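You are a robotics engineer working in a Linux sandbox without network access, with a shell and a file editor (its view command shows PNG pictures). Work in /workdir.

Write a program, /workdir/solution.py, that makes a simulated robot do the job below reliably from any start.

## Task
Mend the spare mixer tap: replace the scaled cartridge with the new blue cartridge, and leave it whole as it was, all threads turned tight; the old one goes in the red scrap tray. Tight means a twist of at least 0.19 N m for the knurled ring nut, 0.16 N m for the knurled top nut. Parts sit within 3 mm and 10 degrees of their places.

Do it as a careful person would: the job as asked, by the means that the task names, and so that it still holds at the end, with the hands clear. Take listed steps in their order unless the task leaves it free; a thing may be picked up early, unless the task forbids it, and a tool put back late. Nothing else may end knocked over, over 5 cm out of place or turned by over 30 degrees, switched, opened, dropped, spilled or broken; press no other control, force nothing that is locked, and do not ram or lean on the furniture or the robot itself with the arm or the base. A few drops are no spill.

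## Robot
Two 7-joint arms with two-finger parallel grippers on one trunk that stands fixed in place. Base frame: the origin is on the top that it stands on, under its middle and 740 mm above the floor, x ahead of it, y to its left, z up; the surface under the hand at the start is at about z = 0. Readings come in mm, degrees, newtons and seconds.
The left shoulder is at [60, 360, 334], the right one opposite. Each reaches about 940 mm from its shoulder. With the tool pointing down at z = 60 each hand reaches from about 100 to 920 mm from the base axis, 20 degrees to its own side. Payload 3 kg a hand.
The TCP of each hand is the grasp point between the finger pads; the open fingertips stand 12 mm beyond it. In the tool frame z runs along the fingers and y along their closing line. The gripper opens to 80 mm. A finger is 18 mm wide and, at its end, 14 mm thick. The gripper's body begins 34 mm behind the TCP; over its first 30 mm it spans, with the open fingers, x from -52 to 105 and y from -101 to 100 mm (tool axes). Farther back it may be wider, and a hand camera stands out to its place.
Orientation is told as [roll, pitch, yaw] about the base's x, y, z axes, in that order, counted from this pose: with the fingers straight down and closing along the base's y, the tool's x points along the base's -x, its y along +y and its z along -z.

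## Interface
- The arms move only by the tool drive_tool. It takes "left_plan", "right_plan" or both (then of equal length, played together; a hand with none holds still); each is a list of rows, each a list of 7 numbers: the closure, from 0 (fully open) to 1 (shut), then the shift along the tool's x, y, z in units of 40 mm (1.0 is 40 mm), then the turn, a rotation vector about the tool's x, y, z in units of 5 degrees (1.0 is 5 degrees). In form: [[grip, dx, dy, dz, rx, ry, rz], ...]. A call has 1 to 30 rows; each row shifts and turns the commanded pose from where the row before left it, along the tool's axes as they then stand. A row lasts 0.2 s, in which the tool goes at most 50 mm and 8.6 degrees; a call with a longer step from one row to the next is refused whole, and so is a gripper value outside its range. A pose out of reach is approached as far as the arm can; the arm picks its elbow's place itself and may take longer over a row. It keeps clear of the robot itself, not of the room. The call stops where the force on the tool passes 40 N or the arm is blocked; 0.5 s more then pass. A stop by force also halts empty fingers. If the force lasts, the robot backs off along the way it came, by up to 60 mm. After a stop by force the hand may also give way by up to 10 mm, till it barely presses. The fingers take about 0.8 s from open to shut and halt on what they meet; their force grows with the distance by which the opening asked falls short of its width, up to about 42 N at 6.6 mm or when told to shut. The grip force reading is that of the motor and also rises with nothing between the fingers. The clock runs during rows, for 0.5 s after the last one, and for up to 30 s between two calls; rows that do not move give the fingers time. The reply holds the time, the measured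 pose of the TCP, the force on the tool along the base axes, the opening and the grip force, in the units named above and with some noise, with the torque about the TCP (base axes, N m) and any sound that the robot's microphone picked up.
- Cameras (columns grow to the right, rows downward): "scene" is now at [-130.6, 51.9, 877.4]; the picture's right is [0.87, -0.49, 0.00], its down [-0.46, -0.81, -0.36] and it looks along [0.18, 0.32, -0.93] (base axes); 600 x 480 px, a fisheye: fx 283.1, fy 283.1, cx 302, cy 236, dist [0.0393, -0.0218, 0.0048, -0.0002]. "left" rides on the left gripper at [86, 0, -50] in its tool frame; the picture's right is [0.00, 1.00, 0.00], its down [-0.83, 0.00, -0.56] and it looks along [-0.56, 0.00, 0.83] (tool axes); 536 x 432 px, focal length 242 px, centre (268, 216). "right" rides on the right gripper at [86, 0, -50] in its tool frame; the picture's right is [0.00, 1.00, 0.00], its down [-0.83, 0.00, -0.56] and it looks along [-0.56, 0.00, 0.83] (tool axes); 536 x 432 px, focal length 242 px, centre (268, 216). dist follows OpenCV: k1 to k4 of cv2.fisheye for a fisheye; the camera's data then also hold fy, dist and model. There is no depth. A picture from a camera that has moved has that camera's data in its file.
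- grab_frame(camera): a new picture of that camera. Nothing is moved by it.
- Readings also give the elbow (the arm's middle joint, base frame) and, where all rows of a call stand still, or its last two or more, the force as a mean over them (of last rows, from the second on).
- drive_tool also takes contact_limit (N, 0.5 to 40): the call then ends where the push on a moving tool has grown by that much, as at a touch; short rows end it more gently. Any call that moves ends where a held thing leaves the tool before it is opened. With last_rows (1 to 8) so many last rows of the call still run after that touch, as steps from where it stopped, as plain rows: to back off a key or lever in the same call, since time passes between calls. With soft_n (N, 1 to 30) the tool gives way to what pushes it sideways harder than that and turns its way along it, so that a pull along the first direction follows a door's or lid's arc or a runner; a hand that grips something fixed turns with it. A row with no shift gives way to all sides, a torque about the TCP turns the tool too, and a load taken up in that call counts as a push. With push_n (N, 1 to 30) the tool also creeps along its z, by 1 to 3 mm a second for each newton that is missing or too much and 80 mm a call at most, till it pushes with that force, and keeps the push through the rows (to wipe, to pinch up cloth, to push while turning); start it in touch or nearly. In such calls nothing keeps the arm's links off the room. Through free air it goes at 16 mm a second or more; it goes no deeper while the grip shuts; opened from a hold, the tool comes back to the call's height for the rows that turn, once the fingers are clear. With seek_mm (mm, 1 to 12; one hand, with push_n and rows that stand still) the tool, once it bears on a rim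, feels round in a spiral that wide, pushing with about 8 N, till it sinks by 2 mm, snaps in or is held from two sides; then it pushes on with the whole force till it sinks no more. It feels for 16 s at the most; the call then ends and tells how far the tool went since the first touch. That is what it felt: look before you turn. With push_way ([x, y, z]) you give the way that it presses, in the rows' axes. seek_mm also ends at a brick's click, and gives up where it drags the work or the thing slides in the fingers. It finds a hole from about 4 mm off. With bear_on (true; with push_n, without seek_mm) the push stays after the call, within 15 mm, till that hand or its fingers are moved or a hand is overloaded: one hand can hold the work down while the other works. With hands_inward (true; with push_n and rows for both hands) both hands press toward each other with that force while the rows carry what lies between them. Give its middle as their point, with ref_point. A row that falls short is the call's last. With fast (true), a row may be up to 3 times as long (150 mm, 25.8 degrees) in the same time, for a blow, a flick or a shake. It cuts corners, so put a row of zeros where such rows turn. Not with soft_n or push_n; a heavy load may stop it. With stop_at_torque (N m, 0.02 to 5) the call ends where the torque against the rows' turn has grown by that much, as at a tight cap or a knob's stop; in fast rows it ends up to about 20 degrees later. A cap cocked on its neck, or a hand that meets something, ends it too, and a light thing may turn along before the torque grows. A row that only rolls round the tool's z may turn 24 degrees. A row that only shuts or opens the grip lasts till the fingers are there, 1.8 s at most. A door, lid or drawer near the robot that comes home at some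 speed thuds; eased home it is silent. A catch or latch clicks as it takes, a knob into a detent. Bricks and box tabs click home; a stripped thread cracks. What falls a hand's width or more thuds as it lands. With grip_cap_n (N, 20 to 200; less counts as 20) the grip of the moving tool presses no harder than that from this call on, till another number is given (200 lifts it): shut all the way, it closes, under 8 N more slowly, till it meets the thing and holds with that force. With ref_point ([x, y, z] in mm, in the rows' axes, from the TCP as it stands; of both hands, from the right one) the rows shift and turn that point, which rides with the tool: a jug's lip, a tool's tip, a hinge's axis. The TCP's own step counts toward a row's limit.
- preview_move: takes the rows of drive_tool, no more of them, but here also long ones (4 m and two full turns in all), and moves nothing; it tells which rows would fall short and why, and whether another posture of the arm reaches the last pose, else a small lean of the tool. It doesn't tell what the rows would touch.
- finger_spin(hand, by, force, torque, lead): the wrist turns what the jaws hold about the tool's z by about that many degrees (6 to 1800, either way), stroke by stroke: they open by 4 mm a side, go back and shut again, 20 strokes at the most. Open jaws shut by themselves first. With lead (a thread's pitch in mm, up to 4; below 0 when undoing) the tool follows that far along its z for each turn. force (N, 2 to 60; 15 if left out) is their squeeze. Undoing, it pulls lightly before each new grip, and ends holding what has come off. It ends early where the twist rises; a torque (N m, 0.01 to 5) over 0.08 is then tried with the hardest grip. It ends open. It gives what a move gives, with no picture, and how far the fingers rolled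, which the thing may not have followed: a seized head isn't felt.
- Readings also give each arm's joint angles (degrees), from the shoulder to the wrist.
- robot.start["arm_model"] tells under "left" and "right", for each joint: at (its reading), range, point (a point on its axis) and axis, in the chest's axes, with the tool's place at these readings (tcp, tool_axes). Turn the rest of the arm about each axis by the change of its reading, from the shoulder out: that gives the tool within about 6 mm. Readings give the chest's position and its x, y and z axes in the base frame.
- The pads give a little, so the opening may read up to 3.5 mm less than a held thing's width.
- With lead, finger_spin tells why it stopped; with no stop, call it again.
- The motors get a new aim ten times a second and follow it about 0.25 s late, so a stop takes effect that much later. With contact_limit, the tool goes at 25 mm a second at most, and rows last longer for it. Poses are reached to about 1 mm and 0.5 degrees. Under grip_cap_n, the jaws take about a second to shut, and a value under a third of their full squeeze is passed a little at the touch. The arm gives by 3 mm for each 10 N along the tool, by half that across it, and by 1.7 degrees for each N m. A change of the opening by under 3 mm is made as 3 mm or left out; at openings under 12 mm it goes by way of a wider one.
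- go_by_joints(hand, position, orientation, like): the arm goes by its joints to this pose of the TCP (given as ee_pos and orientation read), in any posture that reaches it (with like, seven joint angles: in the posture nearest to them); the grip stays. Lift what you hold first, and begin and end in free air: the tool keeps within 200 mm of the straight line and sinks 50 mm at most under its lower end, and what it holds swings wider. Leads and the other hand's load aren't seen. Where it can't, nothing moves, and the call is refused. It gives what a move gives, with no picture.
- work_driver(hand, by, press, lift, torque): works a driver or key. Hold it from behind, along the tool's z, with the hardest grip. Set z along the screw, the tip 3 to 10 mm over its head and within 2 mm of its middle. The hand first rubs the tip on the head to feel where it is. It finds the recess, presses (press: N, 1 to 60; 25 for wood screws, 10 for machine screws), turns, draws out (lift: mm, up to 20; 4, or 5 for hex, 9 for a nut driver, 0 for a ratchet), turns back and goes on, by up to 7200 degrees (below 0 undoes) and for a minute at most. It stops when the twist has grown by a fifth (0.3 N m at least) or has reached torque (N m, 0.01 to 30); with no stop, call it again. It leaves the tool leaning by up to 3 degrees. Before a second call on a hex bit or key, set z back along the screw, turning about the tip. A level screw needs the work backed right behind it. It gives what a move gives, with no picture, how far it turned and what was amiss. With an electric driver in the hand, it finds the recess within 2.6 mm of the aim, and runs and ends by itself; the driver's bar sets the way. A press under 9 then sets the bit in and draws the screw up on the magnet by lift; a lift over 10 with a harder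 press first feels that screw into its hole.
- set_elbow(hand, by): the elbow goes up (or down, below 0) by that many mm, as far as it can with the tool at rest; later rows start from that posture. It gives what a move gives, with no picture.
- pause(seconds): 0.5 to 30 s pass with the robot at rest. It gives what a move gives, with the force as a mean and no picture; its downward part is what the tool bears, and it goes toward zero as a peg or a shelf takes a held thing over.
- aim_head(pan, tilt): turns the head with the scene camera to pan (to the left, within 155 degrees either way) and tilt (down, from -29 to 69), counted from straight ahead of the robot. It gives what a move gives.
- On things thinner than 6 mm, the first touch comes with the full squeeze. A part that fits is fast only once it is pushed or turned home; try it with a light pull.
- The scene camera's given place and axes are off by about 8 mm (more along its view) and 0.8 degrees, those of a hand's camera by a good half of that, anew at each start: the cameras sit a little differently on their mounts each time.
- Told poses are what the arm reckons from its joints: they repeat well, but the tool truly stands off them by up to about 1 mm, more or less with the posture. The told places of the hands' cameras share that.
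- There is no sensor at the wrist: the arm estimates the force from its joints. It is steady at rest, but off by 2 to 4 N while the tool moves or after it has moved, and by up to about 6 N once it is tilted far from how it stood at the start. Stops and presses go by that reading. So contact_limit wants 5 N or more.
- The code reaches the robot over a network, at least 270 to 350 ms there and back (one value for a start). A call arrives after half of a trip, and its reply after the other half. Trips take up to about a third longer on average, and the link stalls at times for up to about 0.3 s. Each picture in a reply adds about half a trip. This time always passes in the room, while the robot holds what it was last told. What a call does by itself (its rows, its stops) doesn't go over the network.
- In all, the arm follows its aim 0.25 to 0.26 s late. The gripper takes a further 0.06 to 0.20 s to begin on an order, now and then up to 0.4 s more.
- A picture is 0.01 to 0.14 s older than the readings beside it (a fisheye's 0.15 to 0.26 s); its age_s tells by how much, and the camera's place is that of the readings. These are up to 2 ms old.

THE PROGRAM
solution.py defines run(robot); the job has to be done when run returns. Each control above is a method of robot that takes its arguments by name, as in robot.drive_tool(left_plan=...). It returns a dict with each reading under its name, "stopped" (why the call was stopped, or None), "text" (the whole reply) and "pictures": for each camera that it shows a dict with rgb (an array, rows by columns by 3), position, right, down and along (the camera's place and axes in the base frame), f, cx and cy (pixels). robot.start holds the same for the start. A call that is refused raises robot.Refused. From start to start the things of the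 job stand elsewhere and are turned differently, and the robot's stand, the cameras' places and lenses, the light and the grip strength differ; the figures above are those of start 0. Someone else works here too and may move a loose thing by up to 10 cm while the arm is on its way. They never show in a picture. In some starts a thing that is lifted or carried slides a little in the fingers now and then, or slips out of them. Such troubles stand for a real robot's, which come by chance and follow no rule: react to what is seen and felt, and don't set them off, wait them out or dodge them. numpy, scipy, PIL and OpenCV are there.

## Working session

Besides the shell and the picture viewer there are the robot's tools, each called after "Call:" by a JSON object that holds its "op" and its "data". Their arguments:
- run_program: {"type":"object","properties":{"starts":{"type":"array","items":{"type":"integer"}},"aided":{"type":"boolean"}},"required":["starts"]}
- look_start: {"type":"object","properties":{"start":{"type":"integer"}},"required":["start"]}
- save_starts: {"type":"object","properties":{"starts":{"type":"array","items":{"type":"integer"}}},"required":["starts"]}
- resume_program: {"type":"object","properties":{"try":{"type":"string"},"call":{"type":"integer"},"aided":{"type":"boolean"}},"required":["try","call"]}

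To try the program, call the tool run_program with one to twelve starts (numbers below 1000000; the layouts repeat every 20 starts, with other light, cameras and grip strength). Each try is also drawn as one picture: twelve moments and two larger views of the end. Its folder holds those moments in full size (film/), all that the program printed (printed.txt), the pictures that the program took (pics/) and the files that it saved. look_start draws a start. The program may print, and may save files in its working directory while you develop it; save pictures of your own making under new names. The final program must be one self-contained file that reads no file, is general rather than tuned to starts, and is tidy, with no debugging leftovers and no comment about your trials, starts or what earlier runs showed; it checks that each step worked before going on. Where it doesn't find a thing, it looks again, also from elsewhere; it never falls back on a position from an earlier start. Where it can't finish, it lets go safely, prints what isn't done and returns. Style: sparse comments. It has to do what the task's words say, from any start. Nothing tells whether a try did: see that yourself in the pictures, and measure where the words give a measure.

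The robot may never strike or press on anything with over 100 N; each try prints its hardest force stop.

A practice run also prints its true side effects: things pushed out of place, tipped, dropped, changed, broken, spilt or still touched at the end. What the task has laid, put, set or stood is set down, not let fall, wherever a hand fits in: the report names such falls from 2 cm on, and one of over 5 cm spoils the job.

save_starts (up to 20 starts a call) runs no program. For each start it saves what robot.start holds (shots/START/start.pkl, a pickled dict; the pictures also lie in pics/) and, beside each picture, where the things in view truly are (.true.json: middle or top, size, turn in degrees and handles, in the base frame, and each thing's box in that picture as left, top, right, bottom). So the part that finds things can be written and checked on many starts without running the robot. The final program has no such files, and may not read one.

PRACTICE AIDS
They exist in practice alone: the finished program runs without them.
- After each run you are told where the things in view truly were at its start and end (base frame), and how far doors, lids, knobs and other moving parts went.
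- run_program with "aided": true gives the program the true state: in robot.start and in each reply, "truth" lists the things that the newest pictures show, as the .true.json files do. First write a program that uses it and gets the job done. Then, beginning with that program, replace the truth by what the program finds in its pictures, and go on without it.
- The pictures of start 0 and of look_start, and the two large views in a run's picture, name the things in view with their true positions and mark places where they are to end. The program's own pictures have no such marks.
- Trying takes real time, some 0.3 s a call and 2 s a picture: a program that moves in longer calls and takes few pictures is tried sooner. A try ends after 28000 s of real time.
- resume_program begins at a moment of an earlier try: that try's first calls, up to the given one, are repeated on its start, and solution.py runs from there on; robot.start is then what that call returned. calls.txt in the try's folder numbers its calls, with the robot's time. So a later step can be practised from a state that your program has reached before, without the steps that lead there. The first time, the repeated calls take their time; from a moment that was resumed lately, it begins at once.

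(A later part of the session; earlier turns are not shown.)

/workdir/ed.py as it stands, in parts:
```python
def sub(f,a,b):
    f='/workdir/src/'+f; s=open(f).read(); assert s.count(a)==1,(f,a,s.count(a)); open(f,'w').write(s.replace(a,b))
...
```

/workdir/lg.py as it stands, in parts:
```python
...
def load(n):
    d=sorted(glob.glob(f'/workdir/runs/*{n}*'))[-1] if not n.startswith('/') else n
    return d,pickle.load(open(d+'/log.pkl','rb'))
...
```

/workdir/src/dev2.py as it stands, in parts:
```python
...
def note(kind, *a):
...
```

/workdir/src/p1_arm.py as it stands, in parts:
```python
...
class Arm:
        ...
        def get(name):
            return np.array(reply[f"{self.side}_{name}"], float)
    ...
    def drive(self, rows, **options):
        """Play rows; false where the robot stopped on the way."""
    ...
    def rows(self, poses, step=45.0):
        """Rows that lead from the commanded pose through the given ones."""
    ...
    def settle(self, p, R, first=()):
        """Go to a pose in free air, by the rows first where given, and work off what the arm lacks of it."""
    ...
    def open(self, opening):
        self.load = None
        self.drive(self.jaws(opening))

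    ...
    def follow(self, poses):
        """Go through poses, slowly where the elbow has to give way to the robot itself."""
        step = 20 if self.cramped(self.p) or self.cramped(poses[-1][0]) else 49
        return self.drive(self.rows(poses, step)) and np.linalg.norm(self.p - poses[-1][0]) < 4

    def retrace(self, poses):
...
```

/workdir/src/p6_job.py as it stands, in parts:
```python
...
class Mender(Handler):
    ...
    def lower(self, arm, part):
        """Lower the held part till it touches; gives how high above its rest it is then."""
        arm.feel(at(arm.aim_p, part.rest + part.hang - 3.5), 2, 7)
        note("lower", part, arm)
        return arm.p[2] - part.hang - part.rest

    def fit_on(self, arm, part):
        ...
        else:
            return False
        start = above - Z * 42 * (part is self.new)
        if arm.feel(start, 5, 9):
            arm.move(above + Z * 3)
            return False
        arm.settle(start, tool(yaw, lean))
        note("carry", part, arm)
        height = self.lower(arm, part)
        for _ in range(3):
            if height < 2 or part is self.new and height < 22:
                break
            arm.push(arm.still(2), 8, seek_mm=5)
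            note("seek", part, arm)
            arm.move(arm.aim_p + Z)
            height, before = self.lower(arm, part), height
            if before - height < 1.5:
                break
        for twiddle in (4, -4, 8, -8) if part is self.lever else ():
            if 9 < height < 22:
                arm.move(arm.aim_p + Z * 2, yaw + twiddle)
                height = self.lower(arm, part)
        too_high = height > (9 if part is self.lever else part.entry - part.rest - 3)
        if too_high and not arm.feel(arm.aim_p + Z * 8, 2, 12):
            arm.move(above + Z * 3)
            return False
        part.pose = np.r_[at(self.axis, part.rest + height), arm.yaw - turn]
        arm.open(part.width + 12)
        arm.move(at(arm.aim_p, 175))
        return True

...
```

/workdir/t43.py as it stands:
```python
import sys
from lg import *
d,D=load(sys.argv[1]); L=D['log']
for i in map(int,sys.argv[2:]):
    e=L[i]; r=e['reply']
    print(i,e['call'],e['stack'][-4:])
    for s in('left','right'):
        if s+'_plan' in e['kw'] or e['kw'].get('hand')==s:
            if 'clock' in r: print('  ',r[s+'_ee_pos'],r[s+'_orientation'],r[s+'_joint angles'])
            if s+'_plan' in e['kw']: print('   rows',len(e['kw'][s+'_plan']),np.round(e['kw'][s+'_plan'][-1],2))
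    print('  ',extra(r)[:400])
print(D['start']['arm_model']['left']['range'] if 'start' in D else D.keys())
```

```bash
cd /workdir && python lg.py 047_start188 262 326 | cut -c1-200; python t43.py 047_start188 298 299 302
```

```text
262 446s r empty_tap/scrap/bin_old/set_down:old cartridge/open [230.4 282.7  53. ] y112 w38.9 F[ 1 -1  0] T0.05 
263 447s r empty_tap/scrap/bin_old/set_down:old cartridge/move [231.1 281.2 112.4] y112 w38.9 F[0 0 0] T0.11 
264 448s r empty_tap/scrap/bin_old/set_down:old cartridge/look [231.1 281.6 112.5] y112 w38.9 F[ 0 -1  0] T0.11 
265 LOOK empty_tap/scrap/bin_old/set_down:old cartridge/look new[103 178  36]y-69t0 lev[261 371   8]y0t0 ring[361 295   8]y-176t0 dome[141 130  14]y-80t0 nut[90 91  8]y27t0 old[229 282  40]y-45t0 tray
266 prev nut/draw_out:ring nut/choose_grasp:ring nut/reaches/course/can ok
267 prev g nut/draw_out:ring nut/free_place:ring nut/reaches/course/can ok
268 454s r e:ring nut/ready:ring nut/draw_out:ring nut/pick:ring nut/open [231.1 281.6 112.5] y112 w61.9 F[ 0 -1  0] T0.11 
269 prev dy:ring nut/draw_out:ring nut/pick:ring nut/arrives/course/can ok
270 456s r /ready:ring nut/draw_out:ring nut/pick:ring nut/arrives/follow [354.  296.6 100. ] y166 w61.9 F[1 0 0] T0.06 
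271 458s r ng nut/draw_out:ring nut/pick:ring nut/arrives/straighten/move [354.8 295.9 123.8] y165 w61.9 F[2 1 1] T-0.17 
272 459s r raw_out:ring nut/pick:ring nut/arrives/straighten/take_posture [354.4 297.3 124.6] y165 w61.9 F[1 1 0] T-0.16 
273 460s r /ready:ring nut/draw_out:ring nut/pick:ring nut/arrives/follow [355.  296.3  74.8] y165 w61.9 F[ 1 -1  0] T-0.06 
274 461s r e:ring nut/ready:ring nut/draw_out:ring nut/pick:ring nut/look [355.  296.4  74.3] y165 w61.9 F[2 0 0] T0.03 
275 LOOK e:ring nut/ready:ring nut/draw_out:ring nut/pick:ring nut/look new[103 178  36]y-69t0 lev[261 371   8]y0t0 ring[361 295   8]y-176t0 dome[141 130  14]y-80t0 nut[90 91  8]y27t0 tray[232 285  13
276 465s r g nut/draw_out:ring nut/pick:ring nut/seize:ring nut/feel/move [355.8 296.   20. ] y165 w61.9 F[1 0 2] T-0.01 
277 467s r ring nut/draw_out:ring nut/pick:ring nut/seize:ring nut/settle [355.6 296.1  17.1] y165 w61.9 F[0 0 1] T0.05 
278 469s r t/draw_out:ring nut/pick:ring nut/seize:ring nut/shut:ring nut [355.6 296.   17.1] y165 w46.3 F[0 0 1] T0.03 
279 LOOK g nut/pick:ring nut/seize:ring nut/hold:ring nut/note:ring nut new[103 178  36]y-69t0 lev[261 371   8]y0t0 ring[360 295   8]y-176t0 dome[141 130  14]y-80t0 nut[90 91  8]y27t0 tray[232 285  13
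280 471s r g nut/draw_out:ring nut/pick:ring nut/seize:ring nut/feel/move [355.6 296.2  42.2] y165 w46.3 F[ 0  0 -1] T-0.10 
281 prev ng nut/draw_out:ring nut/lay_aside:ring nut/arrives/course/can ok
282 476s r y:ring nut/draw_out:ring nut/lay_aside:ring nut/arrives/follow [289.9 419.6 101.5] y-105 w46.3 F[ 0 -1  0] T-0.14 
283 477s r y:ring nut/draw_out:ring nut/lay_aside:ring nut/arrives/follow [290.3 420.   76.9] y-105 w46.3 F[ 1 -1  0] T0.03 
284 LOOK ut:ring nut/lay_aside:ring nut/set_down:ring nut/note:ring nut new[103 178  36]y-69t0 lev[261 371   8]y0t0 ring[292 425  67]y-86t0 dome[141 130  14]y-80t0 nut[90 91  8]y27t0 tray[232 285  13]
285 480s r aw_out:ring nut/lay_aside:ring nut/set_down:ring nut/feel/move [290.3 419.4  27.1] y-105 w46.3 F[ 1 -1  1] T0.12 
286 484s r aw_out:ring nut/lay_aside:ring nut/set_down:ring nut/feel/move [290.7 419.5  17. ] y-105 w46.3 F[ 1 -1  3] T0.03 STOP stopped in row 11 (right hand): the force on the tool changed by as muc
287 485s r ut/draw_out:ring nut/lay_aside:ring nut/set_down:ring nut/open [290.8 419.5  16.9] y-105 w59.4 F[1 0 2] T0.02 
288 486s r ut/draw_out:ring nut/lay_aside:ring nut/set_down:ring nut/move [290.2 420.3  76.9] y-105 w59.4 F[0 0 1] T-0.03 
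289 487s r ut/draw_out:ring nut/lay_aside:ring nut/set_down:ring nut/look [290.2 420.3  77. ] y-105 w59.4 F[ 0 -1  1] T-0.01 
290 LOOK ut/draw_out:ring nut/lay_aside:ring nut/set_down:ring nut/look new[103 178  36]y-69t0 lev[261 371   8]y0t0 ring[292 424   8]y-86t0 dome[141 130  14]y-80t0 nut[90 91  8]y27t0 tray[232 285  13]
291 490s r scue:ring nut/ready:ring nut/search:ring nut/views_of/use/move [289.5 420.6 240.1] y-105 w59.4 F[1 0 0] T-0.07 
292 491s r g nut/ready:ring nut/search:ring nut/views_of/use/swing/follow [289.9 421.1 282.2] y-105 w59.4 F[1 0 0] T-0.01 right hand out of reach, approached as far as the arm can: row 3 (row 3: the a
293 492s r g nut/ready:ring nut/search:ring nut/views_of/use/swing/follow [289.7 421.2 282. ] y-105 w59.4 F[1 0 0] T-0.02 right hand out of reach, approached as far as the arm can: row 1 (row 1: the a
294 497s r g nut/ready:ring nut/search:ring nut/views_of/use/take_posture [ 501.5 -199.5  410.1] y20 w59.4 F[ 0 -2 -1] T-0.01 
295 498s l g nut/ready:ring nut/search:ring nut/views_of/use/take_posture [-236.5  786.1  379.9] y125 w79.9 F[-2  1  0] T-0.10 
296 500s l rescue:ring nut/ready:ring nut/search:ring nut/views_of/open [-237.9  785.5  379.6] y125 w79.9 F[-1  0  1] T-0.08 
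297 prev nut/ready:ring nut/search:ring nut/views_of/reaches/course/can ok
298 prev nut/ready:ring nut/search:ring nut/views_of/arrives/course/can ok
299 507s l ing nut/ready:ring nut/search:ring nut/views_of/arrives/follow [373.  444.9 165. ] y16 w79.9 F[-1  1  0] T0.01 
300 513s l ready:ring nut/search:ring nut/views_of/arrives/retrace/follow [-238.9  785.7  379.7] y125 w79.9 F[0 1 0] T0.02 
301 prev nut/ready:ring nut/search:ring nut/views_of/arrives/course/can ok
302 520s l ing nut/ready:ring nut/search:ring nut/views_of/arrives/follow [372.9 445.9 165.1] y16 w79.9 F[0 2 0] T-0.14 
303 526s l ready:ring nut/search:ring nut/views_of/arrives/retrace/follow [-238.8  786.1  379.9] y125 w79.9 F[1 0 1] T-0.01 
304 prev nut/ready:ring nut/search:ring nut/views_of/reaches/course/can ok
305 prev nut/ready:ring nut/search:ring nut/views_of/arrives/course/can ok
306 532s l ing nut/ready:ring nut/search:ring nut/views_of/arrives/follow [331.3 496.9 166.8] y60 w79.9 F[0 2 0] T0.14 
307 538s l ready:ring nut/search:ring nut/views_of/arrives/retrace/follow [-239.   785.6  379.6] y125 w79.9 F[1 1 1] T0.11 
308 prev nut/ready:ring nut/search:ring nut/views_of/arrives/course/can ok
309 546s l ing nut/ready:ring nut/search:ring nut/views_of/arrives/follow [331.8 498.1 166.7] y61 w79.9 F[-1  1  0] T-0.04 
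310 552s l ready:ring nut/search:ring nut/views_of/arrives/retrace/follow [-238.8  785.7  380.2] y125 w79.9 F[0 0 0] T-0.06 
311 prev nut/ready:ring nut/search:ring nut/views_of/reaches/course/can ok
312 prev nut/ready:ring nut/search:ring nut/views_of/arrives/course/can ok
313 560s l ing nut/ready:ring nut/search:ring nut/views_of/arrives/follow [368.1 385.4 165.6] y-25 w79.9 F[0 1 0] T-0.12 
314 566s l ready:ring nut/search:ring nut/views_of/arrives/retrace/follow [-238.8  785.5  379.9] y125 w79.9 F[1 1 1] T0.09 
315 prev nut/ready:ring nut/search:ring nut/views_of/arrives/course/can ok
316 574s l ing nut/ready:ring nut/search:ring nut/views_of/arrives/follow [371.3 499.  200.9] y-6 w79.9 F[0 1 1] T0.01 
317 575s l ing nut/ready:ring nut/search:ring nut/views_of/arrives/follow [367.3 386.6 165. ] y-24 w79.9 F[-1  1  1] T-0.05 
318 582s l ready:ring nut/search:ring nut/views_of/arrives/retrace/follow [-238.4  786.2  380.2] y102 w79.9 F[1 1 0] T-0.10 
319 584s l ready:ring nut/search:ring nut/views_of/arrives/retrace/follow [-238.5  786.1  380. ] y125 w79.9 F[0 0 0] T0.04 
320 prev nut/ready:ring nut/search:ring nut/views_of/reaches/course/can ok
321 prev nut/ready:ring nut/search:ring nut/views_of/arrives/course/can ok
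322 591s l ing nut/ready:ring nut/search:ring nut/views_of/arrives/follow [372.8 445.2 212.2] y16 w79.9 F[0 1 1] T0.04 
323 597s l ready:ring nut/search:ring nut/views_of/arrives/retrace/follow [-239.1  785.6  379.5] y125 w79.9 F[2 1 0] T-0.03 
324 prev nut/ready:ring nut/search:ring nut/views_of/arrives/course/can ok
325 603s l ing nut/ready:ring nut/search:ring nut/views_of/arrives/follow [372.6 444.7 212.5] y16 w79.9 F[ 0  2 -1] T-0.08 
298 preview_move ['views_of', 'arrives', 'course', 'can']
   rows 20 [0.  0.  0.  0.3 0.  0.  0. ]
   every row is in reach
299 drive_tool ['views_of', 'arrives', 'follow', 'drive']
   [373.0, 444.9, 165.0] [0.0, 0.0, 15.6] [-51.9, -25.8, 44.6, 167.8, 31.8, 35.4, -21.4]
   rows 27 [ 0.   0.3 -0.9  0.3  0.   0.   1.2]
   
302 drive_tool ['views_of', 'arrives', 'follow', 'drive']
   [372.9, 445.9, 165.1] [-0.1, 0.2, 15.6] [-52.5, -25.8, 45.0, 167.7, 32.0, 35.7, -21.9]
   rows 27 [ 0.   0.3 -0.9  0.3  0.   0.   1.2]
   
[[-164.0, 164.0], [-99.0, 99.0], [-164.0, 164.0], [6.0, 174.0], [-164.0, 164.0], [-33.0, 179.0], [-209.0, 119.0]]
```

```bash
cd /workdir && cat src/dev2.py; cat nts.py; grep -h "seek top nut" runs/0[34]*/notes.txt | cut -c1-260 | head -40
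```

```text
TN = {'top nut': 'knurled top nut', 'lever': 'loose chrome lever', 'dome': 'chrome dome', 'ring nut': 'knurled ring nut', 'old cartridge': 'scaled cartridge', 'new cartridge': 'blue cartridge'}
NOTES = []
def _truth(name):
    for e in reversed(JOB[0].robot.log):
        if e['call'] == 'grab_frame':
            return next((t for t in e['reply'].get('truth', []) if t['name'] == name), None)
def _foot(part):
    t = _truth(TN[part.name])
    if not t: return None
    c = np.array(t['centre'], float)
    if part.name == 'lever': c -= heading(t['yaw'] + 180) * 40
    if 'cartridge' in part.name: c -= heading(t['yaw'] - 90) * 1.5
    return c, t['yaw'], t['tilt']
def _extra(r): return ' | '.join(l for l in r['text'].split('\n') if l and not l.startswith(('left_', 'right_', 'chest', 'head', 'clock', 'left joints', 'right joints', 'stops so')))
def note(kind, *a):
    f = lambda x: np.round(np.array(x, float), 1)
    if kind == 'spy':
        part, views, found = a; t = _foot(part)
        s = f"{part.name} v{len(views)} " + ' '.join(f"{e[0]:.2f}p{e[2]}" + (f"e{f((e[1][:2] - t[0][:2]))}" if t else '') for e in found[:3]) + (f" moved{gap(t[0], part.pose):.0f} tilt{t[2]}" if t else ' notruth')
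    elif kind in ('bar', 'lug'):
        part, views, pose, share = a; t = _foot(part)
        s = f"{pose[3]:.0f} err {wrap(pose[3] - t[1] - (180 if kind == 'bar' else -90)) if t else 999:.0f} {share:.2f}"
    elif kind in ('hold', 'carry', 'dropped'):
        part, arm = a; txt = _extra(arm.reply) if kind == 'dropped' else ''
        View(JOB[0].robot.grab_frame(camera=arm.side)["pictures"][arm.side], arm); t = _foot(part)
        s = f"{part.name} {arm.side[0]} at{f(arm.p)} lean{arm.lean:.0f} w{arm.opening:.1f} " + (f"inhand{f(arm.R.T @ (t[0] - arm.p))} tilt{t[2]} " if t else '') + txt
    elif kind == 'down':
        part, arm, p = a; s = f"{part.name} {arm.p[2] - p[2]:.1f}"
    elif kind in ('lower', 'seek', 'press'):
        part, arm = a; s = f"{part.name} h{arm.p[2] - part.hang - part.rest:.1f} d{f(arm.p[:2] - JOB[0].axis[:2])} F{f(arm.force)} " + (_extra(arm.reply) if kind != 'lower' else '')
    elif kind == 'tray':
        views, pose, old, score, share = a; t = _truth('red scrap tray') or _truth('mend scrap')
        s = f"v{len(views)} shift{gap(pose, old):.0f} err{f(pose[:2] - t['centre'][:2]) if t else ''} {score:.2f} {share:.2f}"
    else:
        s = ' '.join(str(np.round(x, 2)) if not isinstance(x, str) else x for x in a)
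    NOTES.append(f"{len(JOB[0].robot.log)} {kind} {s}")
    open('notes.txt', 'w').write('\n'.join(NOTES) + '\n')
"""nt.py RUNGLOB: only the notable notes"""
import sys,glob,re
for d in sorted(glob.glob(f'/workdir/runs/{sys.argv[1]}*')):
    try: L=open(d+'/notes.txt').read().split('\n')
    except: continue
    print('==',d[-12:]); last={}; tq=[]
    for l in L:
        w=l.split()
        if len(w)<2: continue
        k=w[1]; show=False
        num=lambda pat:(lambda m: float(m.group(1)) if m else 0)(re.search(pat,l))
        if k in('go','dropped','seek'): show=True
        elif k=='spy':
            sc=[float(x) for x in re.findall(r'(-?\d\.\d\d)p',l)]
            show=num(r'moved(\d+)')>3 or (not sc) or (sc[0]<0.75 and 'old' not in l) or num(r'tilt(\d+)')>2
        elif k in('hold','carry'):
            m=re.search(r'inhand\[(.*?)\] tilt(\d+)',l)
            if m:
                v=[float(x) for x in m.group(1).split()]+[float(m.group(2))]
                if k=='hold': last=v; show=abs(v[0])>1.3 and 'lean0' in l.replace('-0','0') or ' l at' in l
                else: show=max(abs(a-b) for a,b in zip(v,last))>1.6
        elif k=='down': show=abs(float(w[-1]))>2
        elif k=='lower': show=abs(num(r' h(-?[\d.]+)'))>1.5
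        elif k=='standing': show=abs(float(w[-1]))>1
        elif k in('bar','lug'): show=abs(num(r'err (-?\d+)'))>3
        elif k=='tray': show=num(r'shift(\d+)')>9 or float(w[-1])<0.25
        elif k=='torque': tq.append(str(l.count('True')))
        elif k=='choice': show=' 20 ' not in l.replace('[',' ') or 'None' in l
        elif k not in ('axis','press','survey','wood','red','blue'): show=True
        if show: print(' ',re.sub(r'\s+',' ',l).replace('the right tool went since the first touch','went').replace('stopped in row 2 (right hand)','')[:int(sys.argv[2]) if len(sys.argv)>2 else 170])
    print('  T',' '.join(tq))
454 seek top nut h3.3 d[ 0.3 -0.2] F[-1.7  1.4  1.2] the right tool went since the first touch: [0.0, -0.1, -0.1] | stopped in row 2 (right hand): it sank and bears again, or is held from two sides; the commanded pose is now the measured one
476 seek top nut h3.0 d[-0.1  0.1] F[-1.3  1.4  2.7] the right tool went since the first touch: [0.0, -0.1, 0.1] | stopped in row 2 (right hand): it sank and bears again, or is held from two sides; the commanded pose is now the measured one
522 seek top nut h2.5 d[ 0.3 -0.4] F[1.  2.4 1.2] the right tool went since the first touch: [0.0, -0.1, -0.2] | stopped in row 2 (right hand): it sank and bears again, or is held from two sides; the commanded pose is now the measured one
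434 seek top nut h3.0 d[ 0.4 -0.2] F[-0.8  2.2  2.4] the right tool went since the first touch: [0.0, -0.1, -0.1] | stopped in row 2 (right hand): it sank and bears again, or is held from two sides; the commanded pose is now the measured one
599 seek top nut h4.4 d[-0.  -0.3] F[ 0.7 -0.6 -0.3] the right tool went since the first touch: [-0.1, -0.2, 0.0] | stopped in row 2 (right hand): it sank and bears again, or is held from two sides; the commanded pose is now the measured one
454 seek top nut h2.6 d[ 0.5 -0.2] F[ 1.2 -0.1  1.2] the right tool went since the first touch: [0.0, 0.0, -0.1] | stopped in row 2 (right hand): it sank and bears again, or is held from two sides; the commanded pose is now the measured one
```

```bash
cd /workdir && grep -H " seek " runs/0[234]*/notes.txt | sed -e 's/the right tool went since the first touch/went/; s/the commanded pose.*//; s/runs.//; s/.notes.txt//; s/F\[[^]]*\]//' | grep -v "it sank and bears" | cut -c1-260 | head -30; echo; grep -H -B1 " seek " runs/0[234]*/notes.txt | sed -e 's/the right tool went since the first touch/went/; s/| stopped.*//; s/runs.//; s/.notes.txt//; s/F\[[^]]*\]//' | grep -v "^--" | paste - - | awk '{$1="";print}' | sed -e 's/ 0[0-9][0-9]_start[0-9]*:[0-9]*//' | sort | cut -c1-170 | head -120
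```

```text
044_start166:594 seek new cartridge h6.2 d[-0.7 -1.1]  went: [-0.7, -1.5, -1.3]

 lower dome h16.1 d[0.1 1. ] seek dome h0.1 d[-0. -0.4] went: [0.0, -1.1, 0.2]
 lower dome h16.3 d[0.2 0.8] seek dome h-0.7 d[-0.4 -0.1] went: [-0.5, -0.9, -0.4]
 lower dome h16.5 d[1.4 0.4] seek dome h0.2 d[0.7 0.2] went: [-0.5, 0.0, -15.9]
 lower dome h16.8 d[-0.6 0.7] seek dome h0.6 d[-1.9 1.2] went: [-1.1, 0.2, 0.2]
 lower dome h16.8 d[1.4 0.4] seek dome h-0.4 d[ 0.2 -0.3] went: [-1.3, -0.9, -16.8]
 lower dome h2.9 d[ 0.6 -0.2] seek dome h3.0 d[ 1.2 -1.1] went: [0.3, -1.1, 0.3]
 lower dome h3.2 d[-0.3 0.6] seek dome h-0.2 d[ 0. -0.6] went: [0.1, -1.1, 0.3]
 lower dome h3.3 d[0.7 0.2] seek dome h3.4 d[-0.2 -0.7] went: [-0.8, -0.9, 0.2]
 lower dome h4.0 d[ 1. -0.1] seek dome h3.7 d[ 1.5 -0.8] went: [0.6, -1.0, 0.1]
 lower lever h12.6 d[0.8 0.4] seek lever h-0.1 d[ 1. -0.8] went: [0.5, -1.6, 0.1]
 lower lever h12.9 d[ 0.4 -0. ] seek lever h0.2 d[ 0.8 -1.9] went: [0.3, -2.3, 0.2]
 lower lever h12.9 d[-1. -1.1] seek lever h0.0 d[-1.1 -0.9] went: [0.1, 0.0, -13.1]
 lower lever h13.0 d[ 0.3 -0.5] seek lever h-0.1 d[ 0. -1.3] went: [-0.4, -1.0, -13.0]
 lower lever h13.0 d[-0.2 0.3] seek lever h-0.7 d[-0.7 -0.7] went: [-0.7, -1.2, -13.5]
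 lower lever h13.1 d[ 0.3 -0.1] seek lever h0.1 d[ 0.9 -2.1] went: [0.9, -2.1, 0.2]
 lower lever h13.2 d[ 0.6 -0.8] seek lever h0.1 d[ 0.5 -3. ] went: [-0.2, -2.1, 0.1]
 lower lever h13.3 d[-0.3 1.1] seek lever h1.1 d[-0.1 0.8] went: [-0.1, -0.5, -12.4]
 lower lever h13.4 d[0.4 0.2] seek lever h-0.0 d[ 0. -0.] went: [-0.3, -0.5, -13.1]
 lower lever h13.4 d[0.9 0.5] seek lever h0.1 d[0.2 0.4] went: [-0.4, -0.4, -13.1]
 lower lever h13.7 d[-0.2 0.1] seek lever h0.8 d[-0.6 -0.3] went: [-0.3, -0.7, -12.7]
 lower lever h13.7 d[0.1 0.2] seek lever h0.4 d[-0.4 0.4] went: [-0.4, -0.1, -13.1]
 lower lever h13.8 d[-0. -0.8] seek lever h0.2 d[-0.1 -2.4] went: [-0.3, -2.1, -12.9]
 lower lever h14.1 d[ 0.2 -0.4] seek lever h-0.2 d[-0.8 -1.7] went: [-0.3, -1.2, -13.9]
 lower lever h14.1 d[ 0.7 -0.6] seek lever h0.6 d[ 0.7 -0.7] went: [-0.3, -0.2, -13.1]
 lower lever h15.3 d[-0.1 0.4] seek lever h-0.2 d[-2.4 -2.4] went: [-2.4, -2.5, -14.8]
 lower lever h15.4 d[3. 3.1] seek lever h14.7 d[2.4 1.4] went: [-0.7, -1.7, -0.4]
 lower lever h18.1 d[0.1 1.3] seek lever h15.3 d[3. 2.6] went: [3.2, 1.1, -2.5]
 lower new cartridge h26.9 d[ 0.6 -0.6] seek new cartridge h-0.3 d[ 1. -1.8] went: [0.6, -1.3, 0.1]
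 lower new cartridge h27.3 d[ 0.2 -0.3] seek new cartridge h0.2 d[ 1.1 -1. ] went: [1.0, -0.9, 0.1]
 lower new cartridge h27.6 d[-0.1 -0.7] seek new cartridge h-0.4 d[-0.4 -1.9] went: [-0.3, -1.2, 0.1]
 lower new cartridge h27.7 d[ 0.4 -0.4] seek new cartridge h0.3 d[-0.1 -0.8] went: [-0.8, -0.7, 0.3]
 lower new cartridge h27.7 d[1. 0.2] seek new cartridge h0.1 d[2.4 0.4] went: [1.3, 0.1, 0.1]
 lower new cartridge h27.8 d[0.3 0.1] seek new cartridge h0.2 d[ 1.2 -1. ] went: [0.4, -1.2, 0.1]
 lower new cartridge h27.9 d[ 0.7 -0.4] seek new cartridge h-0.3 d[ 1.6 -0.5] went: [1.3, -0.4, 0.0]
 lower new cartridge h27.9 d[0.2 0.2] seek new cartridge h0.1 d[-0.4 -0.8] went: [-0.8, -1.3, 0.3]
 lower new cartridge h28.0 d[-0.2 -0.4] seek new cartridge h0.0 d[-1.6 -0.6] went: [-1.1, -0.4, 0.2]
 lower new cartridge h28.2 d[ 0. -0.3] seek new cartridge h0.7 d[ 0.7 -0.4] went: [0.2, -0.5, 0.2]
 lower new cartridge h28.2 d[-0.1 0. ] seek new cartridge h0.1 d[-1.1 0.1] the left tool went since the first touch: [-0.9, 0.2, 0.1]
 lower new cartridge h28.3 d[0. 1.] seek new cartridge h6.2 d[-0.7 -1.1] went: [-0.7, -1.5, -1.3]
 lower new cartridge h28.4 d[0.1 0.4] seek new cartridge h0.2 d[-1.1 -0.2] went: [-1.0, -0.6, 0.2]
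 lower new cartridge h28.5 d[ 0. -0.] seek new cartridge h0.2 d[-0.3 -0.4] went: [0.0, -0.5, -27.9]
 lower new cartridge h28.7 d[-0.6 0.8] seek new cartridge h0.5 d[-0.4 0.7] went: [0.1, -0.1, -27.9]
 lower ring nut h3.3 d[ 0. -0.3] seek ring nut h0.2 d[-0.1 0.3] the left tool went since the first touch: [0.0, 0.0, 0.0] | hardest press of base, trunk or arm so far: 79
 lower top nut h2.5 d[ 0.8 -0.2] seek top nut h2.3 d[ 0.7 -0.2] went: [0.0, 0.0, -0.2] | hardest press of base, trunk or arm so far: 79 N
 lower top nut h2.6 d[ 0.5 -0.2] seek top nut h2.6 d[ 0.5 -0.2] went: [0.0, 0.0, -0.1]
 lower top nut h2.7 d[ 0.3 -0.3] seek top nut h2.5 d[ 0.3 -0.4] went: [0.0, -0.1, -0.2]
 lower top nut h2.9 d[-0.1 0.2] seek top nut h3.0 d[-0.1 0.1] went: [0.0, -0.1, 0.1]
 lower top nut h3.1 d[ 0.4 -0.1] seek top nut h3.0 d[ 0.4 -0.2] went: [0.0, -0.1, -0.1]
 lower top nut h3.2 d[ 0. -0.2] seek top nut h3.1 d[ 0. -0.2] went: [0.0, 0.0, -0.1] | hardest press of base, trunk or arm so far: 79 N
 lower top nut h3.4 d[ 0.3 -0.2] seek top nut h3.3 d[ 0.3 -0.2] went: [0.0, -0.1, -0.1]
 lower top nut h4.4 d[ 0.1 -0.1] seek top nut h4.4 d[-0. -0.3] went: [-0.1, -0.2, 0.0]
 lower top nut h5.1 d[0.1 0.5] seek top nut h-0.7 d[-2.5 1.6] went: [-2.6, 0.7, -6.0]
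 lower top nut h5.6 d[ 1.2 -0.1] seek top nut h-0.7 d[-2.9 1.4] went: [-4.0, 1.2, -6.2]
 lower top nut h5.6 d[-0. 0.6] seek top nut h-0.2 d[-3.6 2.3] went: [-3.6, 1.3, -5.7]
 lower top nut h5.6 d[0.2 0.3] seek top nut h-0.6 d[-3. 1.4] went: [-3.2, 0.8, -6.1]
 lower top nut h6.2 d[-0.6 0.4] seek top nut h0.1 d[-3.9 2. ] went: [-3.5, 1.2, -5.9]
```

```bash
cd /workdir && cat > t44.py <<'EOF'
import sys,glob
from lg import *
for d in sorted(glob.glob(f'/workdir/runs/{sys.argv[1]}*')):
    try: D=pickle.load(open(d+'/log.pkl','rb'))
    except: continue
    L=D['log']; out=[]
    for name in ('knurled top nut','knurled ring nut'):
        seen=[t for e in L if e['call']=='grab_frame' for t in e['reply'].get('truth',[]) if t['name']==name]
        if seen: out.append(f"{seen[0]['yaw']:.0f}->{seen[-1]['yaw']:.0f} z{seen[0]['centre'][2]}->{seen[-1]['centre'][2]}")
    g=[e['reply']['right_grasp_force'] for e in L if e['call']=='drive_tool' and any('screw:top' in s for s in e['stack']) and 'resists' in e['stack']]
    T=[e['reply']['right_torque'][2] for e in L if e['call']=='drive_tool' and any('screw:top' in s for s in e['stack']) and 'resists' in e['stack']]
    print(d[-12:],out,np.round(np.mean(g),1) if g else '',np.round(T,2).tolist())
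EOF
python t44.py 047; python t44.py 045; ls runs/047_start186; 
```

```text
047_start170 ['-90->124 z141.0->141.0', '145->-113 z122.0->100.0'] 38.0 [-0.1, -0.19, -0.24, 0.06, -0.11, -0.29, -0.16, -0.16, 0.03, -0.31, -0.23, 0.11]
047_start173 ['-90->127 z141.0->141.0', '149->-116 z122.0->100.0'] 35.1 [-0.3, -0.26, -0.11, -0.07, -0.12, -0.22]
047_start180 ['-90->126 z141.0->141.0', '150->-117 z123.0->100.0'] 39.1 [-0.17, -0.07, -0.03, 0.01, -0.04, 0.21]
047_start183 ['-90->165 z141.0->-728.0', '151->-118 z122.0->100.0']  []
047_start184 ['-90->125 z141.0->141.0', '-90->-120 z100.0->100.0'] 42.2 [-0.1, -0.09, -0.12, -0.11, -0.12, -0.02]
047_start185 ['-90->129 z141.0->141.0', '151->-121 z122.0->100.0'] 37.0 [0.22, 0.03, 0.05, -0.04, 0.01, -0.02]
047_start186 ['-90->109 z141.0->141.0', '150->-116 z122.0->100.0'] 40.1 [0.06, -0.09, -0.1, -0.08, -0.1, -0.2]
047_start187 ['-90->-86 z141.0->8.0', '149->100 z122.0->8.0']  []
047_start188 ['-90->134 z141.0->141.0', '149->-114 z122.0->100.0'] 32.1 [0.08, -0.02, -0.02, -0.12, -0.18, -0.09]
047_start189 ['-90->126 z141.0->141.0', '149->-116 z122.0->100.0'] 40.8 [-0.01, -0.29, -0.03, -0.14, -0.2, -0.05]
047_start190 ['-90->127 z141.0->141.0', '149->-116 z122.0->100.0'] 32.9 [0.16, -0.09, -0.09, -0.09, -0.11, -0.12]
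047_start193 ['-90->129 z141.0->141.0', '149->-116 z122.0->100.0'] 32.8 [-0.1, -0.13, 0.02, -0.15, -0.21, -0.17]
045_start170 ['-90->59 z141.0->8.0', '151->-90 z122.0->8.0']  []
045_start171 ['-90->128 z141.0->141.0', '151->-116 z123.0->100.0'] 33.1 [-0.11, -0.05, -0.1, -0.29, -0.13, -0.23]
045_start172 ['-90->127 z141.0->141.0', '152->-113 z122.0->100.0'] 32.7 [-0.18, -0.13, -0.13, -0.04, -0.03, -0.04]
045_start173 ['-90->130 z141.0->141.0', '150->-141 z122.0->100.0'] 35.1 [0.16, -0.04, -0.07, 0.1, -0.14, -0.19]
045_start174 ['-90->126 z141.0->141.0', '151->-116 z122.0->100.0'] 32.1 [-0.18, -0.25, -0.05, 0.13, 0.16, 0.16, -0.14, -0.12, 0.0, -0.12, 0.05, 0.04]
045_start175 ['-90->125 z141.0->141.0', '146->-119 z122.0->100.0'] 39.2 [-0.08, -0.01, -0.42, -0.17, -0.37, -0.2, -0.39, -0.15, -0.2]
045_start176 ['-90->128 z141.0->141.0', '150->-121 z122.0->100.0'] 33.8 [0.21, 0.16, 0.04, -0.13, 0.03, -0.13, -0.08, 0.06, 0.12]
045_start177 ['-90->124 z141.0->141.0', '150->-122 z123.0->100.0'] 42.8 [-0.3, -0.22, -0.09, -0.12, -0.29, 0.05]
045_start178 ['-90->129 z141.0->141.0', '152->-115 z122.0->100.0'] 33.2 [-0.24, -0.03, -0.09, 0.06, -0.02, 0.08]
045_start179 ['-90->129 z141.0->141.0', '-90->-118 z100.0->100.0'] 43.9 [-0.07, -0.07, -0.09, -0.28, -0.27, -0.18]
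045_start180 ['-90->-106 z141.0->8.0', '150->-101 z123.0->8.0']  []
045_start182 ['-90->124 z141.0->141.0', '149->-116 z121.0->100.0'] 31.9 [0.15, -0.07, 0.14, -0.12, -0.1, -0.05]
calls.txt
film
film.png
log.pkl
notes.txt
pics
printed.txt
solution.py
```

```bash
cd /workdir && python lg.py 047_start186 452 520 | cut -c1-220 | sed -e 's/stopped in row/row/; s/(right hand)//; s/install:top nut.//; s/make_fast:top nut.//'; tail -12 runs/047_start186/notes.txt
```

```text
452 777s r fit_on:top nut/lower:top nut/feel/move [282.6  44.9 153.8] y-31 w22.8 F[1 1 2] T0.23 STOP row 10 : the force on the tool changed by as much as was asked; the commanded po
453 781s r fit_on:top nut/push [282.6  44.9 153.8] y-31 w22.8 F[1 0 1] T0.19 STOP the right tool went since the first touch: [0.0, 0.0, -0.1] | row 2 : it sank and bears
454 782s r fit_on:top nut/move [282.6  44.9 153.8] y-31 w22.8 F[ 2  1 -2] T0.19 
455 784s r fit_on:top nut/lower:top nut/feel/move [282.7  45.2 153.7] y-31 w22.8 F[ 1 -1  0] T0.06 STOP row 4 : the force on the tool changed by as much as was asked; the commanded 
456 785s r fit_on:top nut/open [282.7  45.3 153.7] y-31 w35.7 F[ 1 -1  0] T0.08 
457 786s r fit_on:top nut/move [282.5  45.  175.3] y-31 w35.7 F[1 0 0] T0.03 
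458 787s r screw:top nut/over_tap/move [281.9  44.3 174.8] y-31 w35.7 F[1 0 0] T0.03 
459 788s r screw:top nut/over_tap [282.   44.4 175. ] y-31 w35.7 F[1 0 0] T0.03 
460 793s r :top nut/screw:top nut/regrip:top nut/settle [281.8  44.9 151.4] y-127 w35.7 F[1 0 1] T-0.10 
461 794s r ut/screw:top nut/regrip:top nut/shut:top nut [281.9  44.9 151.4] y-127 w22.8 F[1 0 1] T-0.12 
462 795s r screw:top nut/move [281.9  44.9 151.4] y-127 w22.8 F[ 0 -1  3] T-0.11 
463 799s r screw:top nut [282.7  44.9 150.6] y-31 w22.8 F[ 2 -1  6] T-0.09 
464 804s r :top nut/screw:top nut/regrip:top nut/settle [281.5  45.  150.1] y-127 w35.7 F[ 2 -1  0] T-0.04 
465 805s r :top nut/screw:top nut/regrip:top nut/settle [282.5  45.  151.2] y-127 w35.7 F[1 0 0] T-0.17 
466 807s r :top nut/screw:top nut/regrip:top nut/settle [282.3  45.3 150.1] y-126 w35.7 F[ 1 -1  0] T-0.02 
467 808s r ut/screw:top nut/regrip:top nut/shut:top nut [282.   45.4 150. ] y-126 w23.1 F[ 0 -1 -1] T0.02 
468 812s r screw:top nut [282.   45.2 149.1] y-30 w23.1 F[1 0 1] T0.01 
469 816s r :top nut/screw:top nut/regrip:top nut/settle [281.9  45.2 149.7] y-127 w35.1 F[ 2 -2  2] T0.02 
470 818s r ut/screw:top nut/regrip:top nut/shut:top nut [282.   45.  149.6] y-127 w23.1 F[ 3 -2  1] T0.00 
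471 822s r screw:top nut [282.3  45.1 149.1] y-31 w23.1 F[1 2 0] T-0.14 
472 826s r :top nut/screw:top nut/regrip:top nut/settle [281.7  44.8 148.5] y-127 w35.1 F[ 2 -1  0] T0.03 
473 828s r :top nut/screw:top nut/regrip:top nut/settle [282.6  45.3 149.5] y-127 w35.1 F[ 1 -2  0] T0.00 
474 829s r ut/screw:top nut/regrip:top nut/shut:top nut [282.4  45.4 149.6] y-127 w22.8 F[ 1 -1 -1] T0.00 
475 833s r screw:top nut [281.8  45.6 149. ] y-31 w22.8 F[0 0 1] T-0.16 
476 837s r :top nut/screw:top nut/regrip:top nut/settle [282.2  45.1 148.6] y-127 w35.7 F[ 0  1 -1] T-0.04 
477 838s r ut/screw:top nut/regrip:top nut/shut:top nut [282.   45.3 148.6] y-127 w22.8 F[ 0  1 -2] T-0.08 
478 842s r screw:top nut [282.2  45.3 147.7] y-31 w22.8 F[-1 -1  3] T0.00 
479 846s r :top nut/screw:top nut/regrip:top nut/settle [282.1  45.6 146.2] y-127 w35.7 F[ 2  1 -1] T0.07 
480 848s r :top nut/screw:top nut/regrip:top nut/settle [282.8  44.7 147.3] y-126 w35.7 F[2 0 0] T-0.02 
481 850s r :top nut/screw:top nut/regrip:top nut/settle [281.1  45.3 147.2] y-127 w35.7 F[2 0 0] T0.10 
482 851s r ut/screw:top nut/regrip:top nut/shut:top nut [281.7  44.8 147.1] y-127 w22.8 F[ 4 -1  1] T0.07 
483 855s r screw:top nut [282.1  45.3 146.8] y73 w23.1 F[4 1 0] T0.21 
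484 857s r screw:top nut/resists [282.1  45.3 146.8] y72 w23.1 F[2 0 0] T0.06 STOP row 2 : the torque grew by the amount asked; the commanded pose is now the measu
485 858s r screw:top nut/resists [282.   45.6 146.8] y71 w23.1 F[ 1  0 -1] T-0.09 STOP row 2 : the torque grew by the amount asked; the commanded pose is now the m
486 862s r screw:top nut/resists [282.1  45.5 146.8] y48 w22.8 F[2 0 1] T-0.10 STOP row 9 : the torque grew by the amount asked; the commanded pose is now the meas
487 866s r :top nut/screw:top nut/regrip:top nut/settle [282.5  45.4 147.3] y-127 w35.7 F[ 1 -1  0] T0.08 
488 867s r ut/screw:top nut/regrip:top nut/shut:top nut [282.1  45.6 147.3] y-127 w22.8 F[-1  0  1] T0.10 
489 871s r screw:top nut [281.9  44.6 147.2] y74 w22.8 F[-1  1 -1] T0.19 
490 872s r screw:top nut/resists [281.8  44.7 147.2] y73 w22.8 F[ 1  0 -2] T-0.08 STOP row 2 : the torque grew by the amount asked; the commanded pose is now the m
491 873s r screw:top nut/resists [281.8  44.7 147.2] y72 w22.8 F[2 0 1] T-0.10 STOP row 2 : the torque grew by the amount asked; the commanded pose is now the meas
492 874s r screw:top nut/resists [281.8  44.7 147.1] y72 w22.8 F[-1  0  1] T-0.20 STOP row 2 : the torque grew by the amount asked; the commanded pose is now the m
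493 876s r screw:top nut/open [281.8  44.6 147.1] y72 w34.8 F[0 0 0] T-0.12 
494 877s r stall:top nut/standing:top nut/over_tap/move [282.2  44.8 174.9] y72 w34.8 F[1 0 0] T0.05 
495 878s r standing:top nut/over_tap [282.2  45.2 175.1] y72 w0.0 F[1 0 0] T0.03 
496 880s r standing:top nut/feel/move [282.2  45.4 167. ] y72 w0.0 F[0 0 2] T0.08 
497 882s r standing:top nut/feel/move [282.2  45.5 160.6] y72 w0.0 F[0 0 2] T0.16 STOP row 9 : the force on the tool changed by as much as was asked; the commanded
498 883s r standing:top nut/move [282.6  44.5 175.8] y72 w0.0 F[ 1  0 -2] T0.01 
499 885s r centre_lever/lever_angle/over_tap [282.3  45.1 175.7] y72 w80.1 F[ 2 -1 -2] T0.02 
500 886s r centre_lever/lever_angle/views_of/open [282.3  45.1 175.7] y72 w80.1 F[ 2 -1 -2] T0.01 
501 prev centre_lever/lever_angle/views_of/reaches/course/can ok
502 prev centre_lever/lever_angle/views_of/arrives/course/can ok
503 888s r centre_lever/lever_angle/views_of/arrives/follow [324.  120.7 235.2] y61 w80.1 F[-1 -1  0] T0.08 
504 890s r centre_lever/lever_angle/views_of/look [323.1 120.  235. ] y62 w80.1 F[ 1  0 -1] T0.12 
505 LOOK centre_lever/lever_angle/views_of/look new[281  44 107]y-88t0 lev[281  84 125]y-89t0 dome[282  45 103]y-99t0 nut[282  45 141]y110t0 old[280 282  40]y-83t0 tray[282 285  13]y-90t0
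506 prev centre_lever/lever_angle/views_of/reaches/course/can ok
507 prev centre_lever/lever_angle/views_of/arrives/course/can ok
508 893s r centre_lever/lever_angle/views_of/arrives/follow [206.5  85.8 234.2] y151 w80.1 F[ 2  0 -1] T0.08 
509 894s r centre_lever/lever_angle/views_of/look [206.6  85.9 234.2] y151 w80.1 F[ 2  0 -1] T0.07 
510 LOOK centre_lever/lever_angle/views_of/look new[281  44 107]y-88t0 lev[281  84 125]y-89t0 dome[282  45 103]y-99t0 nut[282  45 141]y110t0 old[280 282  40]y-83t0 tray[282 285  13]y-90t0
511 prev centre_lever/go/arrives/course/can ok
512 898s r centre_lever/go/arrives/follow [281.8  44.6 194.6] y90 w80.1 F[1 0 0] T0.06 
513 898s r centre_lever/go/arrives/follow [282.4  44.7 174.9] y90 w80.1 F[0 0 1] T0.21 
514 900s r centre_lever/open [282.3  44.7 174.9] y90 w51.0 F[1 0 1] T0.20 
515 902s r centre_lever/settle [282.1  44.8 132.3] y90 w51.0 F[0 0 0] T-0.20 
516 904s r centre_lever/shut:lever [281.8  44.9 132.3] y90 w37.5 F[1 0 0] T-0.21 
517 906s r centre_lever [281.7  45.  132.3] y87 w37.5 F[2 0 2] T-0.07 
518 908s r centre_lever/open [281.7  45.  132.2] y87 w51.6 F[ 2 -1  2] T-0.18 
519 909s r centre_lever/lever_angle/over_tap/move [282.1  44.8 174.9] y87 w51.6 F[1 1 0] T-0.09 
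444 hold top nut r at[170.1 168.9  13.8] lean-0 w22.8 inhand[-0.1  0.   5.8] tilt0 
452 carry top nut r at[282.5  44.4 168.6] lean-0 w22.8 inhand[-0.6 -0.1  8.6] tilt0 
453 lower top nut h2.6 d[ 0.5 -0.2] F[1.2 0.6 1.8] 
454 seek top nut h2.6 d[ 0.5 -0.2] F[ 1.2 -0.1  1.2] the right tool went since the first touch: [0.0, 0.0, -0.1] | stopped in row 2 (right hand): it sank and bears again, or is held from two sides; the commanded pose is now the measured one
456 lower top nut h2.5 d[0.6 0.1] F[ 1.3 -0.6 -0.1] 
487 torque [True, True, True] 12.72
493 torque [True, True, True] -10.58
498 standing top nut -0.2
511 bar 93 err 2 0.58
532 bar 90 err 1 0.63
544 spy old cartridge v2 1.44p0e[-0.6 -0.4] 0.41p0e[27.6 38.1] 0.32p0e[-14.8 -31.4] moved0 tilt0
544 tray v2 shift4 err[-0.1 -1.3] 0.49 0.55
```

```bash
cd /workdir && cat ed.py && cat > e16.py <<'EOF'
from ed import *
sub('src/p1_arm.py','''        return self.drive(self.rows(poses, step)) and np.linalg.norm(self.p - poses[-1][0]) < 4
''','''        if not self.drive(self.rows(poses, step)):
            return False
        if 4 <= np.linalg.norm(self.p - poses[-1][0]) < 15:
            self.settle(*poses[-1])
        return np.linalg.norm(self.p - poses[-1][0]) < 4
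''')
sub('src/p6_job.py','''        height = self.lower(arm, part)
        for _ in range(3):
''','''        height, limit = self.lower(arm, part), 9 if part is self.lever else part.entry - part.rest - 3
        for _ in range(3):
''')
sub('src/p6_job.py','''            note("seek", part, arm)
''','''            note("seek", part, arm)
            if part in (self.nut, self.ring) and "held from two sides" in arm.reply["text"]:
                # It is on its thread, though it may have slid in the fingers.
                limit = part.entry - part.rest + 2
''')
sub('src/p6_job.py','''        too_high = height > (9 if part is self.lever else part.entry - part.rest - 3)
        if too_high and not''','''        if height > limit and not''')
EOF
python e16.py; grep -n "follow(" src/p6_job.py src/p1_arm.py
```

```text
def sub(f,a,b):
    f='/workdir/src/'+f; s=open(f).read(); assert s.count(a)==1,(f,a,s.count(a)); open(f,'w').write(s.replace(a,b))
def cut(f,a,b,new):
    f='/workdir/src/'+f; s=open(f).read(); assert s.count(a)==1,(f,a,s.count(a)); i=s.index(a); j=s.index(b,i+1); open(f,'w').write(s[:i]+new+s[j:])
src/p6_job.py:178:            if poses and arm.follow(poses[:-1]):
src/p6_job.py:180:                if arm.follow(poses[-1:]):
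src/p6_job.py:204:                return arm.follow(poses)
src/p6_job.py:543:                arm.follow([(p, arm.aim_R)])
src/p1_arm.py:276:    def follow(self, poses):
src/p1_arm.py:284:        self.follow(poses[:max(int(np.argmin(off)), 1)][::-1])
src/p1_arm.py:289:        return self.follow([(at(q, max(q[2], height)), R) for q, R in poses] + [(p, tool(yaw, lean))])Traceback (most recent call last):
  File "/workdir/e16.py", line 2, in <module>
    sub('src/p1_arm.py','''        return self.drive(self.rows(poses, step)) and np.linalg.norm(self.p - poses[-1][0]) < 4
    ~~~^^^^^^^^^^^^^^^^^^^^^^^^^^^^^^^^^^^^^^^^^^^^^^^^^^^^^^^^^^^^^^^^^^^^^^^^^^^^^^^^^^^^^^^^^^^^^^^^^^^^^^^^^^^^^^^^^^^
    ''','''        if not self.drive(self.rows(poses, step)):
    ^^^^^^^^^^^^^^^^^^^^^^^^^^^^^^^^^^^^^^^^^^^^^^^^^^^^^^^^^
    ...<3 lines>...
            return np.linalg.norm(self.p - poses[-1][0]) < 4
            ^^^^^^^^^^^^^^^^^^^^^^^^^^^^^^^^^^^^^^^^^^^^^^^^
    ''')
    ^^^^
  File "/workdir/ed.py", line 2, in sub
    f='/workdir/src/'+f; s=open(f).read(); assert s.count(a)==1,(f,a,s.count(a)); open(f,'w').write(s.replace(a,b))
                           ~~~~^^^
FileNotFoundError: [Errno 2] No such file or directory: '/workdir/src/src/p1_arm.py'
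```

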